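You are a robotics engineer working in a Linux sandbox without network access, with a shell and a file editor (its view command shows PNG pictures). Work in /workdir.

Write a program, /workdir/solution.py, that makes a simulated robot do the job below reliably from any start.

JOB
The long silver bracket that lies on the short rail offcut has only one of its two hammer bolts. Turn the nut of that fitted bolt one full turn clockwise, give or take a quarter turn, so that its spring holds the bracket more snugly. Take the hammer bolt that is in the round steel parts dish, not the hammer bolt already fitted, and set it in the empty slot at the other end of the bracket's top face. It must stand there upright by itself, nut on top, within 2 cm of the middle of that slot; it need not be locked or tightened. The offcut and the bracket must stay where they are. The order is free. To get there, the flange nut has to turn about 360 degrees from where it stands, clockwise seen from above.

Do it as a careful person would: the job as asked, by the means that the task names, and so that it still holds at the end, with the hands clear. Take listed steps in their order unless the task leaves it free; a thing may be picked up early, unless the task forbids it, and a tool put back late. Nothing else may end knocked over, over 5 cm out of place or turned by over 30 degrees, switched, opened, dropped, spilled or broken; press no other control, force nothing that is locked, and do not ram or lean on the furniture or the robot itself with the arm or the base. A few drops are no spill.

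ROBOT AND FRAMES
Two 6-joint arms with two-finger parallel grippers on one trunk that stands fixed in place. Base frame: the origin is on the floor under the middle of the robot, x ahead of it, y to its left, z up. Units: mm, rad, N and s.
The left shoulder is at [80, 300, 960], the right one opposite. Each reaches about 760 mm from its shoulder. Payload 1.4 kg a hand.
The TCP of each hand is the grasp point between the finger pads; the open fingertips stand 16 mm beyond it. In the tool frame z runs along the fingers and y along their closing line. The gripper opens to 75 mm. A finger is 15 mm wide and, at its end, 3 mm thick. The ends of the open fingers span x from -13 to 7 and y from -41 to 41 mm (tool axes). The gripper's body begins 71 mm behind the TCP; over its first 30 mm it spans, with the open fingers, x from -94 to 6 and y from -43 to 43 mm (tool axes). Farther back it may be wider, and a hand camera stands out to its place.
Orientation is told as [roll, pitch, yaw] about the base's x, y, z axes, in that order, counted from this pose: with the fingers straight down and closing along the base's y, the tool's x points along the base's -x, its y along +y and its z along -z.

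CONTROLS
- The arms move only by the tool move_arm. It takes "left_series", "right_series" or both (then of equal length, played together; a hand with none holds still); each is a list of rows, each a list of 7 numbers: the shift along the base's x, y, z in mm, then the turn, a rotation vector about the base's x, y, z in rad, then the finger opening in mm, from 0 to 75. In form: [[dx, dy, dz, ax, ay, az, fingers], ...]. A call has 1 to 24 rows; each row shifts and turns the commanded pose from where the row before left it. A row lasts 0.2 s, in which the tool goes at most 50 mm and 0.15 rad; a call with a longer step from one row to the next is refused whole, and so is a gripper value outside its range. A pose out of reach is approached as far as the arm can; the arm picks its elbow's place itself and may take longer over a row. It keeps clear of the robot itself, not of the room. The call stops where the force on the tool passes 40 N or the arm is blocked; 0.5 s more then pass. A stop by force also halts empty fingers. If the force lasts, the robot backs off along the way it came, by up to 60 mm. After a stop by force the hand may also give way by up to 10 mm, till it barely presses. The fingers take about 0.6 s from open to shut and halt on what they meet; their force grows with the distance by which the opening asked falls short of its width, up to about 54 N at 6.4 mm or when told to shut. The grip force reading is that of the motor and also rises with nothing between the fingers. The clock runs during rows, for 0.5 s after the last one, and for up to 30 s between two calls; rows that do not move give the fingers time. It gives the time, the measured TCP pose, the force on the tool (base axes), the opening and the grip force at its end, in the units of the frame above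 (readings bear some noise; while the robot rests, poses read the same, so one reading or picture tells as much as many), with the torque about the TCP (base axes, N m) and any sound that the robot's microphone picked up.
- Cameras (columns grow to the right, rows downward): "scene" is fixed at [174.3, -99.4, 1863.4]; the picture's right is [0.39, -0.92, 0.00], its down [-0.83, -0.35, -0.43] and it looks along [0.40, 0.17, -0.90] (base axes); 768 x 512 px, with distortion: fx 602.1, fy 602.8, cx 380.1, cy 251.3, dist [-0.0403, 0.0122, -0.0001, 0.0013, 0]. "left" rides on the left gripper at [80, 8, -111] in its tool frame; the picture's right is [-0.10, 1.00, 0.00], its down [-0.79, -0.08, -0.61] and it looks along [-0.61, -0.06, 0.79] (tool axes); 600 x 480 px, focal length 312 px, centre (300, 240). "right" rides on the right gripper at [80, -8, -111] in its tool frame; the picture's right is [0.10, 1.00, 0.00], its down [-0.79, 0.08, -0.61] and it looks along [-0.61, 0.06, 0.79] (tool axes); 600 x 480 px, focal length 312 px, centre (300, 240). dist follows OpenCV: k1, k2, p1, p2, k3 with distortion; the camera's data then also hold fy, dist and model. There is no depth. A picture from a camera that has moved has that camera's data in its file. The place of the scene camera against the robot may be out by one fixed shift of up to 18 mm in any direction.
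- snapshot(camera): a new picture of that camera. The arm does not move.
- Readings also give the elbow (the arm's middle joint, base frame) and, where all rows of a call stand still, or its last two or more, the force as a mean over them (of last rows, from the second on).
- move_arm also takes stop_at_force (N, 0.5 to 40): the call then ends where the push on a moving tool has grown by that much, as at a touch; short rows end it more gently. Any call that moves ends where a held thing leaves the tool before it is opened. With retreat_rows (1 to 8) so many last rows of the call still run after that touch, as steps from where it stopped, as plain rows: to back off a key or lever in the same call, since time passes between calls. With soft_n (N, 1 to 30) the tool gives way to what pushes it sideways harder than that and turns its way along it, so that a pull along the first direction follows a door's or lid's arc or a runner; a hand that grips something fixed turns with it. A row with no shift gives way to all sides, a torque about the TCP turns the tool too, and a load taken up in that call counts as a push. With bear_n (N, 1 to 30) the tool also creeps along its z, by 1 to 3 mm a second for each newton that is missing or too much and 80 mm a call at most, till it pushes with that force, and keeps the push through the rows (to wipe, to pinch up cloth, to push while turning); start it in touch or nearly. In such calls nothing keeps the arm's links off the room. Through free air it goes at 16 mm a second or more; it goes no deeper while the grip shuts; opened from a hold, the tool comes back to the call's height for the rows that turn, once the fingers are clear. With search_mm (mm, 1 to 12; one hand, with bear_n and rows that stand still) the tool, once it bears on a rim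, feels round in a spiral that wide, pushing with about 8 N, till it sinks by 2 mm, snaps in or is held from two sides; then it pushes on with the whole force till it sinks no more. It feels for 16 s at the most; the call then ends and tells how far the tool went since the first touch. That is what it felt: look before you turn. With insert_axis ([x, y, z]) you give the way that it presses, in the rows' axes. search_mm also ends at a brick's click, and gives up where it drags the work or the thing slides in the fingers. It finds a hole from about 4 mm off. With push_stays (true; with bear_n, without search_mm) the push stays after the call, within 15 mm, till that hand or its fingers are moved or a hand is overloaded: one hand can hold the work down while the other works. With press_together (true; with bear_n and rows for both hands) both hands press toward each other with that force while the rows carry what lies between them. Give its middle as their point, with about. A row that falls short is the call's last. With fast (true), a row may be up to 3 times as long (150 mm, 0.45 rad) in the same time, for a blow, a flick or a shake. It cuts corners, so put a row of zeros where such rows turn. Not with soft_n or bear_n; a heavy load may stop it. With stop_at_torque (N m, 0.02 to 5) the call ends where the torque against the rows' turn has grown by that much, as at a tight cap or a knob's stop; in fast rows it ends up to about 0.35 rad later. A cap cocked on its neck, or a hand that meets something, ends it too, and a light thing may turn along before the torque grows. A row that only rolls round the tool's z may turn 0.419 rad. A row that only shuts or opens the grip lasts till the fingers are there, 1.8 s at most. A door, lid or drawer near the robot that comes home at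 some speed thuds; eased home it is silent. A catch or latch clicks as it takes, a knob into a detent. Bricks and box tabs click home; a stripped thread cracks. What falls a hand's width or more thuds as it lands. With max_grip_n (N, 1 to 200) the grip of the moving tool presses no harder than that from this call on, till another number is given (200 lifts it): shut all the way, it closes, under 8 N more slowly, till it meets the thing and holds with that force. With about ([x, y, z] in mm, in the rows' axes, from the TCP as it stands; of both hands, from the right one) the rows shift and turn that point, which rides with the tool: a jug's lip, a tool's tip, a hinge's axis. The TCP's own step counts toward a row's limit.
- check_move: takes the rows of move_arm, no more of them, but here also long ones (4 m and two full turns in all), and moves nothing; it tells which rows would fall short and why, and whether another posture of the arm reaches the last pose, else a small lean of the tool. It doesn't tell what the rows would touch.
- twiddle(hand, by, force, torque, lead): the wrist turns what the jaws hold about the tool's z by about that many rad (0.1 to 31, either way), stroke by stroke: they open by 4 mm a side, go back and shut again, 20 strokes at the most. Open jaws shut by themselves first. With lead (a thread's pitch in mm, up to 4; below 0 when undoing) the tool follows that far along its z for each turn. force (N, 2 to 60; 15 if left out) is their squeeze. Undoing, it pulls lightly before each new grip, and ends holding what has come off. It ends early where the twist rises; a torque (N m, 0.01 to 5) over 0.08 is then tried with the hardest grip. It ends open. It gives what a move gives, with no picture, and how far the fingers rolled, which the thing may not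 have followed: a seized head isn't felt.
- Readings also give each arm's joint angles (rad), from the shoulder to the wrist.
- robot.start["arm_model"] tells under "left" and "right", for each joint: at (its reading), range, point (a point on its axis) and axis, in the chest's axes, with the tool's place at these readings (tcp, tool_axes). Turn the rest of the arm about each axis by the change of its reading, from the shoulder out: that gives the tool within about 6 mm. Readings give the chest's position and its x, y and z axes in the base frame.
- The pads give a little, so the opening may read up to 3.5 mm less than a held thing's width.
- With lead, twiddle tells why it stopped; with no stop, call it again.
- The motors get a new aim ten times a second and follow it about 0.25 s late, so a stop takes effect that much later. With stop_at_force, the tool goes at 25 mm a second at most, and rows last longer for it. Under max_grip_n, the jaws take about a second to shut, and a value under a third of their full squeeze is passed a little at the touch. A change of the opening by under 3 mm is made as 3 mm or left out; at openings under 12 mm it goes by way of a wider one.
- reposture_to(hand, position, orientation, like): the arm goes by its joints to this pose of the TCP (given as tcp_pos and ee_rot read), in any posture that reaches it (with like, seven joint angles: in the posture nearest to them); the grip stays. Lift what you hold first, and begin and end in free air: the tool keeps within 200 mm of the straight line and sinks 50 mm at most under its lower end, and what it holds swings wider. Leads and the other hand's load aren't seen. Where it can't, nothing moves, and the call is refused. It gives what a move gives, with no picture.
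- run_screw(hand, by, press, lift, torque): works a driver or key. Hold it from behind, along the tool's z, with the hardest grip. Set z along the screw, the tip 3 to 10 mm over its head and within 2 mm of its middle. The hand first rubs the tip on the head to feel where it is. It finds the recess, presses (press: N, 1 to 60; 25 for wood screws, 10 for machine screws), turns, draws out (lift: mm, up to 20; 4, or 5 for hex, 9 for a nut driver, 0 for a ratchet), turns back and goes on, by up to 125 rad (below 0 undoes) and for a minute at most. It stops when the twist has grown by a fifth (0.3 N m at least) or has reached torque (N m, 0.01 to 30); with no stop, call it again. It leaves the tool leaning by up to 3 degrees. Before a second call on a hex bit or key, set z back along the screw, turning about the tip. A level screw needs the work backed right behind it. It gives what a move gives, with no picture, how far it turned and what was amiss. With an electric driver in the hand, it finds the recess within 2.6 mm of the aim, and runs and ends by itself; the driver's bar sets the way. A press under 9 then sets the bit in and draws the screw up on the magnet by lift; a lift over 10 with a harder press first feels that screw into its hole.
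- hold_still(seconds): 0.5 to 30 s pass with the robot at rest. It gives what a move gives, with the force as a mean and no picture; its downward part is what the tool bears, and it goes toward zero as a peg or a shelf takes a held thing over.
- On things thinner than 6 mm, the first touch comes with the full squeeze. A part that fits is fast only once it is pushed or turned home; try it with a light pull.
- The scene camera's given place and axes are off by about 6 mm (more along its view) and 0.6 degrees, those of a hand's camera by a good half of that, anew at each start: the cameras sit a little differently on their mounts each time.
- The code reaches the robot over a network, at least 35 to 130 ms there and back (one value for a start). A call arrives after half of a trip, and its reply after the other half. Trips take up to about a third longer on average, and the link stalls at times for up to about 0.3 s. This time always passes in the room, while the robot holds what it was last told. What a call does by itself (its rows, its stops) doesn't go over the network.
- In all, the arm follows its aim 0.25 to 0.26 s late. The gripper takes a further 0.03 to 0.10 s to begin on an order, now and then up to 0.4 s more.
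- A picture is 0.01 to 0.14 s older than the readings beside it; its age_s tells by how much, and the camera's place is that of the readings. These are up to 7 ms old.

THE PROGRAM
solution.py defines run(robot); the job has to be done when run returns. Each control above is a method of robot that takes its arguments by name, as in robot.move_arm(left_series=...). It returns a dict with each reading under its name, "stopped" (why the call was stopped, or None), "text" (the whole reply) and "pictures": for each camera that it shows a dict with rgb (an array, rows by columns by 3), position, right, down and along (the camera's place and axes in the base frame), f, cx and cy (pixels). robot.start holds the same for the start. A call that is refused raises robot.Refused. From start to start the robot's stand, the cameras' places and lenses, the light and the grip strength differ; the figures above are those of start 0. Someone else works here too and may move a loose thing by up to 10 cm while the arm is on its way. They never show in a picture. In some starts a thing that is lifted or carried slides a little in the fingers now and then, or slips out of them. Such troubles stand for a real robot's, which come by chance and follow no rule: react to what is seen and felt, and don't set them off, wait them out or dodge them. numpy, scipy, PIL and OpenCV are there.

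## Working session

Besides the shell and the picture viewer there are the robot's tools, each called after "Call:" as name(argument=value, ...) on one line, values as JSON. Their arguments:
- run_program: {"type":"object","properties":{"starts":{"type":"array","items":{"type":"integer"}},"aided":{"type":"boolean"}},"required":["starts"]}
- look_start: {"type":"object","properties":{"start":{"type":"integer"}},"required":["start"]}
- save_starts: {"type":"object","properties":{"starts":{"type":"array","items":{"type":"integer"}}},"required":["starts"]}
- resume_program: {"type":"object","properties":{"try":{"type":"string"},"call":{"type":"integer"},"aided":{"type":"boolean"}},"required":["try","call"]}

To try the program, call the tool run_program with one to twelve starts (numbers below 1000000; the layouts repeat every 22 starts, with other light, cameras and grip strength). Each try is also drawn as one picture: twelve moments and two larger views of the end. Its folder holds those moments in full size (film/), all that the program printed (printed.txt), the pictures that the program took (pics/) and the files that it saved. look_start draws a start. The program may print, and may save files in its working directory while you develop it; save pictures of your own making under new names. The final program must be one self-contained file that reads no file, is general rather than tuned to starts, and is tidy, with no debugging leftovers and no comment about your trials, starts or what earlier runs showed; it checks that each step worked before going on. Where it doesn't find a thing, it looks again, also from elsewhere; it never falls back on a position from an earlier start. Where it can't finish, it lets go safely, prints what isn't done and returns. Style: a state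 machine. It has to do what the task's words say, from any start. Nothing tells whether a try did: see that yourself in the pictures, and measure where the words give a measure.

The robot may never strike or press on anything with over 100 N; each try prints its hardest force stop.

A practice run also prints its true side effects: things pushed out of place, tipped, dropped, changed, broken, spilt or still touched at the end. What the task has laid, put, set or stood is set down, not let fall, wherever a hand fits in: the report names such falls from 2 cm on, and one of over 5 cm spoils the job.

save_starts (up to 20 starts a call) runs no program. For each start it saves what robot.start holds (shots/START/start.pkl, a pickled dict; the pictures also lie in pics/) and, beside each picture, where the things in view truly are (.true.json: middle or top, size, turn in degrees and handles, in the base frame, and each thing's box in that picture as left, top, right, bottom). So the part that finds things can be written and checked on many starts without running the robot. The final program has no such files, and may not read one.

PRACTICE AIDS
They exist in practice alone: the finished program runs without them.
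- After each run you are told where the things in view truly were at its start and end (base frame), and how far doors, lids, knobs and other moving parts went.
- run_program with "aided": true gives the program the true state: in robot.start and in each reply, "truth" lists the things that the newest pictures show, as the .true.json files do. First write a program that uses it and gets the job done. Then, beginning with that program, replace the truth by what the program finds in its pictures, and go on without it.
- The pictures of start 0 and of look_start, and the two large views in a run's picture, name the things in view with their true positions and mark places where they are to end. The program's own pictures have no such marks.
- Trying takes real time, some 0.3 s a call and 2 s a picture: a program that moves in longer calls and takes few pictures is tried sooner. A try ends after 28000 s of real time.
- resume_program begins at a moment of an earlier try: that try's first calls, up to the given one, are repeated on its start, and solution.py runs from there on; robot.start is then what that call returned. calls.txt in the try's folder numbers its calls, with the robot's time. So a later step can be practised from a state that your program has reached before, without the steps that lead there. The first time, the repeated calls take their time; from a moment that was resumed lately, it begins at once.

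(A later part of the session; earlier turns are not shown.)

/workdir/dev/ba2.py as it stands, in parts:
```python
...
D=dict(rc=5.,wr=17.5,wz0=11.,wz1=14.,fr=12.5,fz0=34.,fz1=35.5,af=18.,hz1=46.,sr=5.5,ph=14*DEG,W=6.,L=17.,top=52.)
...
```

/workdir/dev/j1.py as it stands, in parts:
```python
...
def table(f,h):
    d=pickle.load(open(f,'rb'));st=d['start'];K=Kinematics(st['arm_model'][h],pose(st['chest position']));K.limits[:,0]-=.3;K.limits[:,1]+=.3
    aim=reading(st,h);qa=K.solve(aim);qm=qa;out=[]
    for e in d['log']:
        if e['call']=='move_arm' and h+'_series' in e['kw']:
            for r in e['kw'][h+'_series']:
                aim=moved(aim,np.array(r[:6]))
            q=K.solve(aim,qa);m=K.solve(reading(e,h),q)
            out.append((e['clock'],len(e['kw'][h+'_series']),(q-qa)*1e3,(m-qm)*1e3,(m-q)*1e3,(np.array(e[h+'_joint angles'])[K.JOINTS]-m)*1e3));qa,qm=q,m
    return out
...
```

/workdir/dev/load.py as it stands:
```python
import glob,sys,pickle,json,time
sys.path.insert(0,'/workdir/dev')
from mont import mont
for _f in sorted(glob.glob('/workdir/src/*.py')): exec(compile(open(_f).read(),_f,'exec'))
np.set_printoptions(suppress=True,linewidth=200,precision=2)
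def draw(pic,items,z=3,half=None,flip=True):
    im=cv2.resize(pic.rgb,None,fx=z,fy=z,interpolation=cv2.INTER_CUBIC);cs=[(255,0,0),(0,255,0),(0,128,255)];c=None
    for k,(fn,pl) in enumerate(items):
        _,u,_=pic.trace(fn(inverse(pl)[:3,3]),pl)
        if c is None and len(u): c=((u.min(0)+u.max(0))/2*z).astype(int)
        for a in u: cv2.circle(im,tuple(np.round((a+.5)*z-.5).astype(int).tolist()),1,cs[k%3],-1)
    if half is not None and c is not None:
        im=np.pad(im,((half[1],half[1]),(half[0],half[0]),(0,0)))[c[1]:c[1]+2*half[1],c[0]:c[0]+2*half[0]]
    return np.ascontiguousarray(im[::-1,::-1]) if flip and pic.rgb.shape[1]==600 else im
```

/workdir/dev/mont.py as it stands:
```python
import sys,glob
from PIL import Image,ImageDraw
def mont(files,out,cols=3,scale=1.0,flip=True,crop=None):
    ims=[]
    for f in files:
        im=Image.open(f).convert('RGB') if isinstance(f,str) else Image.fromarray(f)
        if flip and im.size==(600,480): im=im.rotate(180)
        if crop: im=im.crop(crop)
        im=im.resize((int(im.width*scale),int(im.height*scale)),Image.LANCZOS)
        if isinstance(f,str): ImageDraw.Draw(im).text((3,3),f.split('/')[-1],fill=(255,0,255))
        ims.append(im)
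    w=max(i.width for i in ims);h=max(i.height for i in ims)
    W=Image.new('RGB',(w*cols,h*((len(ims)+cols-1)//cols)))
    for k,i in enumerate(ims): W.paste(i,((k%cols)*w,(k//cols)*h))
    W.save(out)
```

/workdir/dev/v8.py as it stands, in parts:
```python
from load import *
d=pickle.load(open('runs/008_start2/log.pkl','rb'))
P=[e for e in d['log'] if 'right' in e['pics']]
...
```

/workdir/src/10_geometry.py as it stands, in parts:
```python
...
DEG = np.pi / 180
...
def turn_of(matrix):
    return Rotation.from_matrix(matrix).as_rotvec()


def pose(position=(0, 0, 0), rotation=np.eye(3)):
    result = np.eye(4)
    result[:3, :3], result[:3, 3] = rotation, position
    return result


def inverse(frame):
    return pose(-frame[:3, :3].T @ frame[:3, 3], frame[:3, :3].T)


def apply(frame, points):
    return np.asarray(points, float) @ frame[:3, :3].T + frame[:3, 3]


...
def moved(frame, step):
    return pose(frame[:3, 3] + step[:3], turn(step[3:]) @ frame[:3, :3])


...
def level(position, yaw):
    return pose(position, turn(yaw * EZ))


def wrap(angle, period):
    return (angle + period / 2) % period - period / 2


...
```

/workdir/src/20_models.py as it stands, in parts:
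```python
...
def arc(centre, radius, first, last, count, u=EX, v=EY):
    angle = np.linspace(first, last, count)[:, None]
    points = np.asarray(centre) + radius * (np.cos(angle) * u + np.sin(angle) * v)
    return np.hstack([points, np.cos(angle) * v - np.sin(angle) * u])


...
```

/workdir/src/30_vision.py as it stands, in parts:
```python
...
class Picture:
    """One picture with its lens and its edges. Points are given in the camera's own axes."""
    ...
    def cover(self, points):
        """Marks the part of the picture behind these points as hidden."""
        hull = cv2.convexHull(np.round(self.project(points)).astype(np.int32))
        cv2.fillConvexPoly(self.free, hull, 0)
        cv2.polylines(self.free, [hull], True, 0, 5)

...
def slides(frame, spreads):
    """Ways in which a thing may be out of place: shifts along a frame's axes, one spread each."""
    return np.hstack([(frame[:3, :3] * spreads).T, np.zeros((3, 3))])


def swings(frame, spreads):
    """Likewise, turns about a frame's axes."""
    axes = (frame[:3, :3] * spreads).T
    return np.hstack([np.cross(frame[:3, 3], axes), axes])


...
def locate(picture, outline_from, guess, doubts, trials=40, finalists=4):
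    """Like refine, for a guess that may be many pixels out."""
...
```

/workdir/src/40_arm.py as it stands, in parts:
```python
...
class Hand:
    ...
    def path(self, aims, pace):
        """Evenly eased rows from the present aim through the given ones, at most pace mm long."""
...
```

View /workdir/v/a.png

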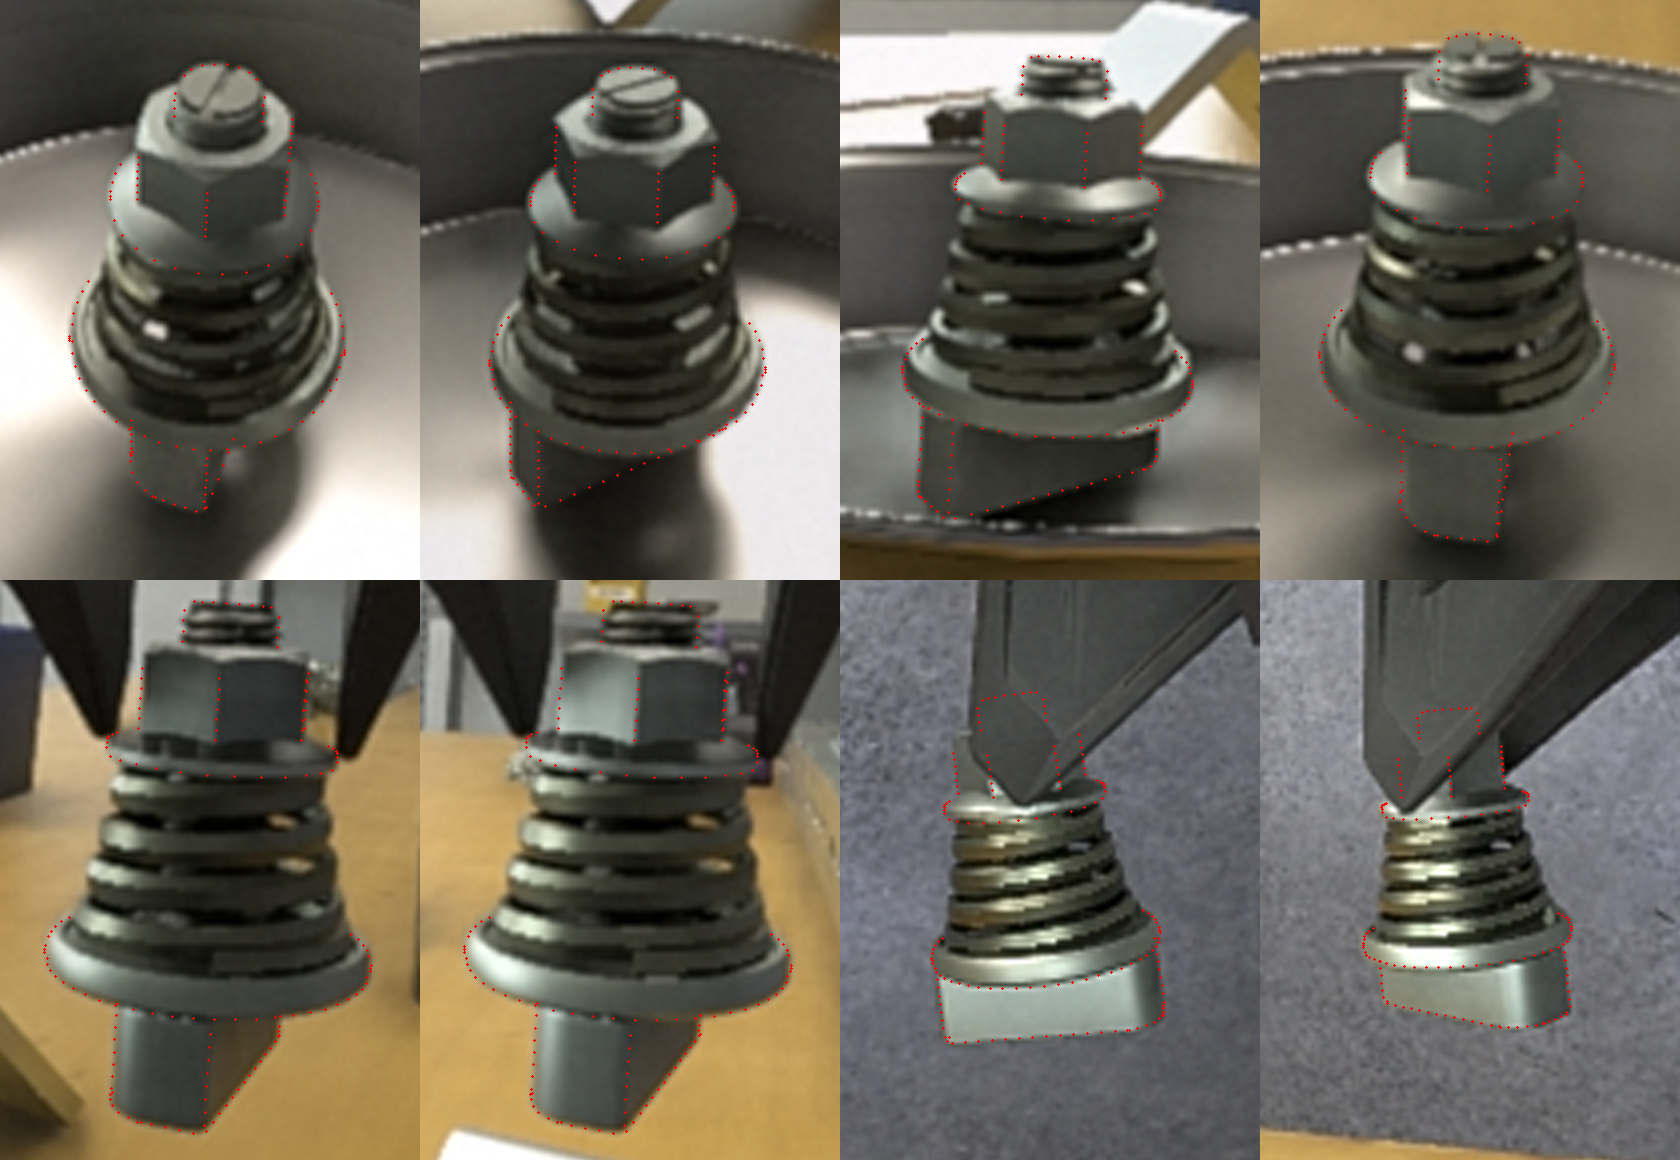

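```bash
cd /workdir; cat > dev/c1.py <<'E'
from ba2 import *
D.update(rc=6,wr=18.3,wz0=11.2,wz1=13.95,fr=13,fz0=34.8,fz1=36.1,af=17.9,sr=5.35,ph=12.7*DEG)
rail=level((535,162,958),0);ims=[]
for i in range(20,40):
    e=Q[i];nm=list(e['pics'])[0];p=Picture(e['pics'][nm]);h=e['hands'][nm]
    t=[t for t in e['truth'] if t['name']=='hammer bolt' and t['centre'][1]<120]
    if not t or t[0]['centre'][2]<975 or t[0]['centre'][1]<0 or t[0]['tilt']>10: continue
    t=t[0];b=level(np.array(t['centre'])-[0,0,26],wrap(t['yaw']*DEG,np.pi))
    cam=moved(p.camera@inverse(h['given']),h['error'])@h['mount'];g=inverse(cam)@b
    f=locate(p,outl,g,np.vstack([slides(g,[6,6,6]),swings(g,[2*DEG,2*DEG,2*DEG])]),trials=30,finalists=8)
    p.cover(apply(f.placement,np.vstack([arc((0,0,z),r,0,6,12)[:,:3] for z,r in((11,19),(52,10))])))
    p.cover(apply(f.placement,[(x,y,z) for x in(-17,17) for y in(-6,6) for z in(0,11)]))
    g=inverse(cam)@rail;tcp=inverse(cam)@pose(b[:3,3])
    r=locate(p,rail_outline,g,np.vstack([slides(tcp,[4,4,4]),swings(tcp,[2*DEG]*3)]),trials=20)
    w=rail@inverse(r.placement)@f.placement;hd=h['mount']@f.placement
    print(i,round(f.quality,2),round(r.quality,2),r.points,apply(w,[0,0,26]),turn_of(w[:3,:3])/DEG,t['centre'],t['yaw'],t['tilt'],'nut in tool',apply(hd,[0,0,38.5]))
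    p.free[:]=1
    ims.append(draw(p,[(rail_outline,r.placement),(outl,f.placement)],z=2))
mont(ims[:1]+ims[-3:-2],'v/a.png',1,crop=(0,400,1200,960))
E
python3 dev/c1.py
```

```text
23 0.5 0.52 193 [528.15  60.21 991.07] [ 1.33 -1.42 -5.47] [526.0, 60.0, 992.0] 175.0 1 nut in tool [ 6.3   0.22 14.57]
24 0.5 0.52 193 [528.19  60.22 991.04] [ 1.28 -1.34 -5.34] [526.0, 60.0, 992.0] 175.0 1 nut in tool [ 6.3   0.24 14.55]
25 0.44 0.53 178 [533.58  61.56 990.51] [  0.94  -1.93 -13.5 ] [532.0, 63.0, 991.0] 166.0 1 nut in tool [ 6.04  0.22 15.05]
26 0.45 0.53 181 [534.95  62.47 990.46] [  0.99  -1.34 -13.31] [532.0, 63.0, 991.0] 166.0 1 nut in tool [ 5.85  0.32 15.83]
27 0.46 0.52 183 [529.92  63.29 990.36] [  1.7   -1.43 -13.81] [528.0, 63.0, 991.0] 166.0 2 nut in tool [ 6.31  0.18 14.36]
28 0.45 0.52 183 [529.89  63.32 990.41] [  1.72  -1.45 -13.81] [528.0, 64.0, 991.0] 166.0 2 nut in tool [ 6.33  0.17 14.32]
29 0.44 0.51 172 [531.56  62.98 987.42] [  1.46   0.39 -14.22] [528.0, 63.0, 989.0] 166.0 2 nut in tool [ 5.55  0.3  16.68]
30 0.45 0.52 172 [531.28  63.28 987.75] [  1.59  -0.25 -14.2 ] [528.0, 63.0, 989.0] 166.0 2 nut in tool [ 5.7   0.26 16.09]
31 0.44 0.48 152 [531.18  63.19 982.92] [  1.68  -0.12 -14.67] [528.0, 63.0, 984.0] 166.0 2 nut in tool [ 5.69  0.22 16.26]
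32 0.43 0.48 151 [531.34  63.19 982.91] [  1.58  -0.16 -14.57] [528.0, 63.0, 984.0] 166.0 2 nut in tool [ 5.62  0.25 16.42]
33 0.41 0.48 159 [530.73  64.34 983.59] [  1.99  -1.57 -14.54] [529.0, 65.0, 984.0] 166.0 2 nut in tool [ 6.23  0.16 14.56]
34 0.42 0.5 160 [530.79  64.44 983.58] [  1.98  -1.48 -14.64] [529.0, 65.0, 984.0] 166.0 2 nut in tool [ 6.21  0.16 14.64]
35 0.41 0.5 163 [531.51  64.59 983.64] [  2.31  -1.91 -15.26] [529.0, 65.0, 984.0] 166.0 2 nut in tool [ 6.06  0.07 14.94]
36 0.41 0.5 163 [531.49  64.59 983.66] [  2.29  -1.94 -15.22] [529.0, 65.0, 984.0] 166.0 2 nut in tool [ 6.07  0.07 14.91]
37 0.39 0.52 168 [532.8   65.33 983.46] [  2.75  -0.9  -14.49] [530.0, 65.0, 984.0] 166.0 3 nut in tool [ 5.9   0.27 15.88]
38 0.39 0.51 168 [532.72  65.34 983.49] [  2.69  -0.96 -14.42] [530.0, 65.0, 984.0] 166.0 3 nut in tool [ 5.93  0.28 15.81]
```

View /workdir/v/a.png

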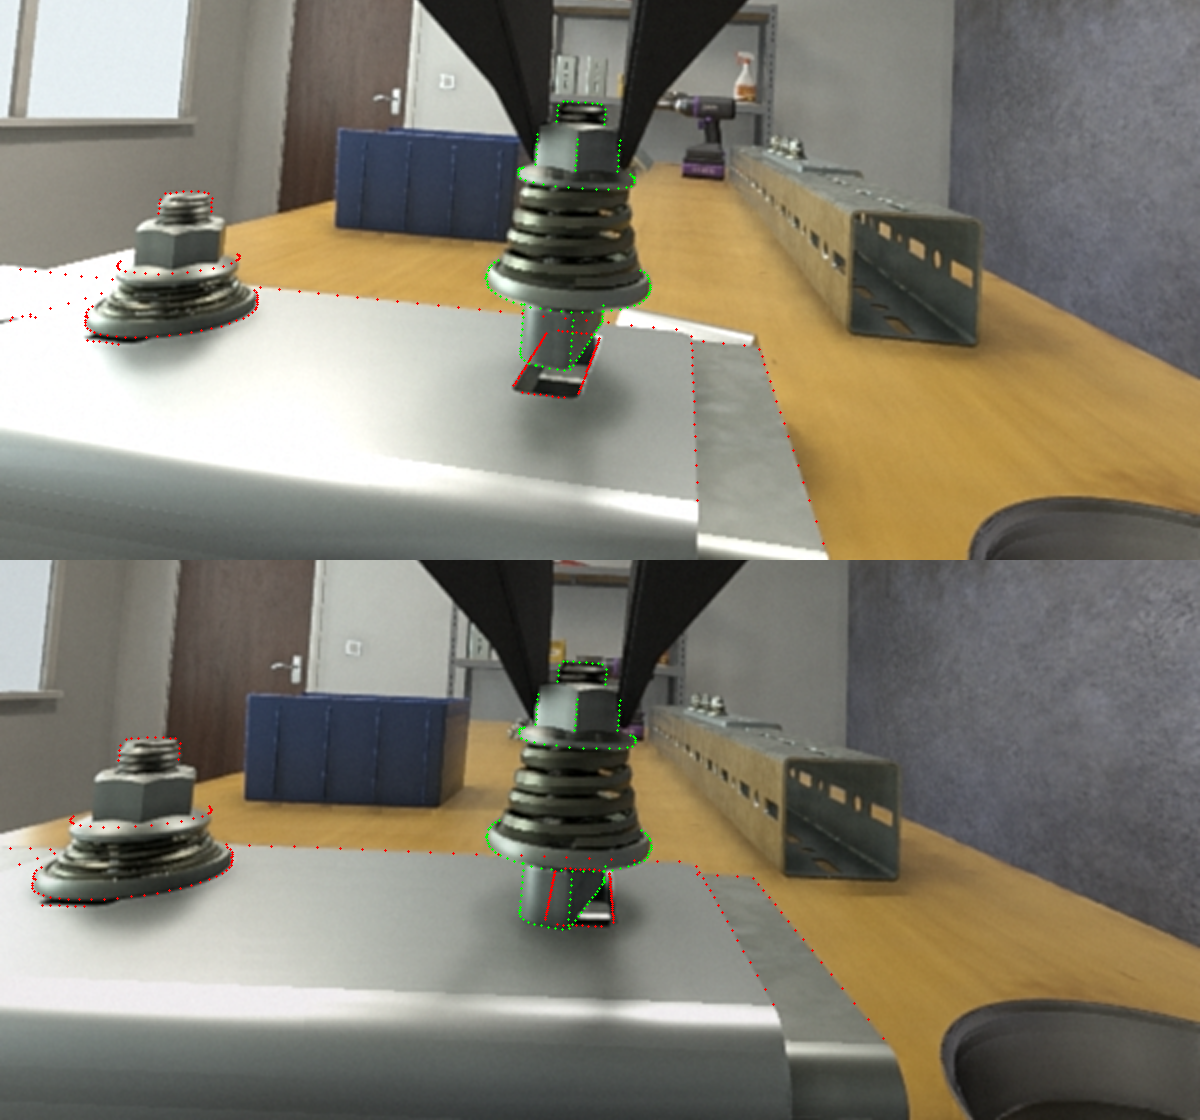

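```bash
cd /workdir; python3 - <<'E'
import sys;sys.path.insert(0,'dev')
from load import *
import re,collections
d=pickle.load(open('runs/008_start2/log.pkl','rb'))
print(d['start']['arm_model']['left']['range'],d['start']['arm_model']['right']['range'])
e=[e for e in d['log'] if e['call']=='move_arm'][20];print({k:v for k,v in e.items() if k not in('hands','truth','kw','text')});print(e['text'])
seen=set()
for f in glob.glob('runs/*/log.pkl'):
    d=pickle.load(open(f,'rb'))
    L=d['log'] if isinstance(d,dict) else d
    for e in L:
        t=e.get('text') or (e.get('read') or {}).get('text','')
        for l in t.split('\n'):
            k=re.sub(r'[-\d.]+','#',l)
            if k not in seen: seen.add(k);print(f[5:8],l[:300])
E
cat runs/006_start2/calls.txt | head -12 | cut -c1-250
```

```text
[[-2.58309, 3.01942], [-1.53589, 2.05949], [0.0, 0.0], [0.03491, 3.05433], [-1.53589, 1.53589], [0.03491, 3.10669], [-2.05949, 2.05949]] [[-2.58309, 3.01942], [-1.53589, 2.05949], [0.0, 0.0], [0.03491, 3.05433], [-1.53589, 1.53589], [0.03491, 3.10669], [-2.05949, 2.05949]]
{'stopped': None, 'clock': 34.9, 'left_tcp_pos': [530.6, 164.5, 1006.0], 'left_ee_rot': [-0.06, -0.681, -0.431], 'left_ft_force': [-0.4, -0.1, -0.3], 'left_moment': [-0.03, -0.04, 0.05], 'left_opening': 35.7, 'left_gripper_force': 0.1, 'left_joint angles': [0.232, 0.41, 0.0, 1.326, 0.745, 1.388, -0.157], 'left_elbow': [181.9, 271.0, 1201.8], 'right_tcp_pos': [397.3, -300.8, 884.0], 'right_ee_rot': [0.009, -0.002, -0.002], 'right_ft_force': [-0.6, -0.7, -0.2], 'right_moment': [-0.01, 0.04, 0.01], 'right_opening': 75.1, 'right_gripper_force': 0.1, 'right_joint angles': [-0.007, 0.468, 0.0, 1.628, 1.044, 1.562, -0.005], 'right_elbow': [199.2, -301.1, 1196.1], "left joints allow a turn about the tool's z of": [1.92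, -2.269], 'chest position': [-0.1, -0.1, 959.9], 'chest axes': [[1.0, 0.0, 0.0], [0.0, 1.0, 0.0], [0.0, 0.0, 1.0]], 'call': 'move_arm', 'pics': {}}
clock: 34.9
left_tcp_pos: [530.6, 164.5, 1006.0]
left_ee_rot: [-0.06, -0.681, -0.431]
left_ft_force: [-0.4, -0.1, -0.3]
left_moment: [-0.03, -0.04, 0.05]
left_opening: 35.7
left_gripper_force: 0.1
left_joint angles: [0.232, 0.41, 0.0, 1.326, 0.745, 1.388, -0.157]
left_elbow: [181.9, 271.0, 1201.8]
right_tcp_pos: [397.3, -300.8, 884.0]
right_ee_rot: [0.009, -0.002, -0.002]
right_ft_force: [-0.6, -0.7, -0.2]
right_moment: [-0.01, 0.04, 0.01]
right_opening: 75.1
right_gripper_force: 0.1
right_joint angles: [-0.007, 0.468, 0.0, 1.628, 1.044, 1.562, -0.005]
right_elbow: [199.2, -301.1, 1196.1]
left joints allow a turn about the tool's z of: [1.92, -2.269]
chest position: [-0.1, -0.1, 959.9]
chest axes: [[1.0, 0.0, 0.0], [0.0, 1.0, 0.0], [0.0, 0.0, 1.0]]
006 clock: 8.0
006 left_tcp_pos: [360.3, 41.8, 1048.1]
006 left_ee_rot: [0.005, -0.785, -1.388]
006 left_ft_force: [-5.6, 2.2, -4.3]
006 left_moment: [0.01, -0.03, 0.08]
006 left_opening: 75.1
006 left_gripper_force: 0.1
006 left_joint angles: [0.548, 0.082, 0.0, 1.59, 0.878, 1.021, -0.667]
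006 left_elbow: [95.0, 278.1, 1223.1]
006 right_tcp_pos: [379.3, -63.4, 1017.7]
006 right_ee_rot: [-0.004, -0.782, 0.007]
006 right_ft_force: [-0.7, -2.2, -1.7]
006 right_moment: [0.03, 0.06, 0.08]
006 right_opening: 75.1
006 right_gripper_force: 0.0
006 right_joint angles: [0.792, 0.066, 0.0, 1.73, 0.737, 2.096, 0.618]
006 right_elbow: [86.1, -273.0, 1222.9]
006 left joints allow a turn about the tool's z of: [1.396, -2.793]
006 chest position: [-0.1, -0.1, 959.9]
006 chest axes: [[1.0, 0.0, 0.0], [0.0, 1.0, 0.0], [0.0, 0.0, 1.0]]
006 right joints allow a turn about the tool's z of: [1.396, -2.793]
006 left_mean force: [-2.87, 1.64, -2.24]
006 right_mean force: [-0.05, -0.08, 0.05]
007 taken
1 1.5 s move_arm
2 2.9 s move_arm
3 4.9 s move_arm
4 8.0 s move_arm
5 8.1 s snapshot
6 8.2 s snapshot
7 9.8 s move_arm
8 9.9 s snapshot
9 10.0 s snapshot
10 11.4 s move_arm
11 11.5 s snapshot
12 13.1 s move_arm
```

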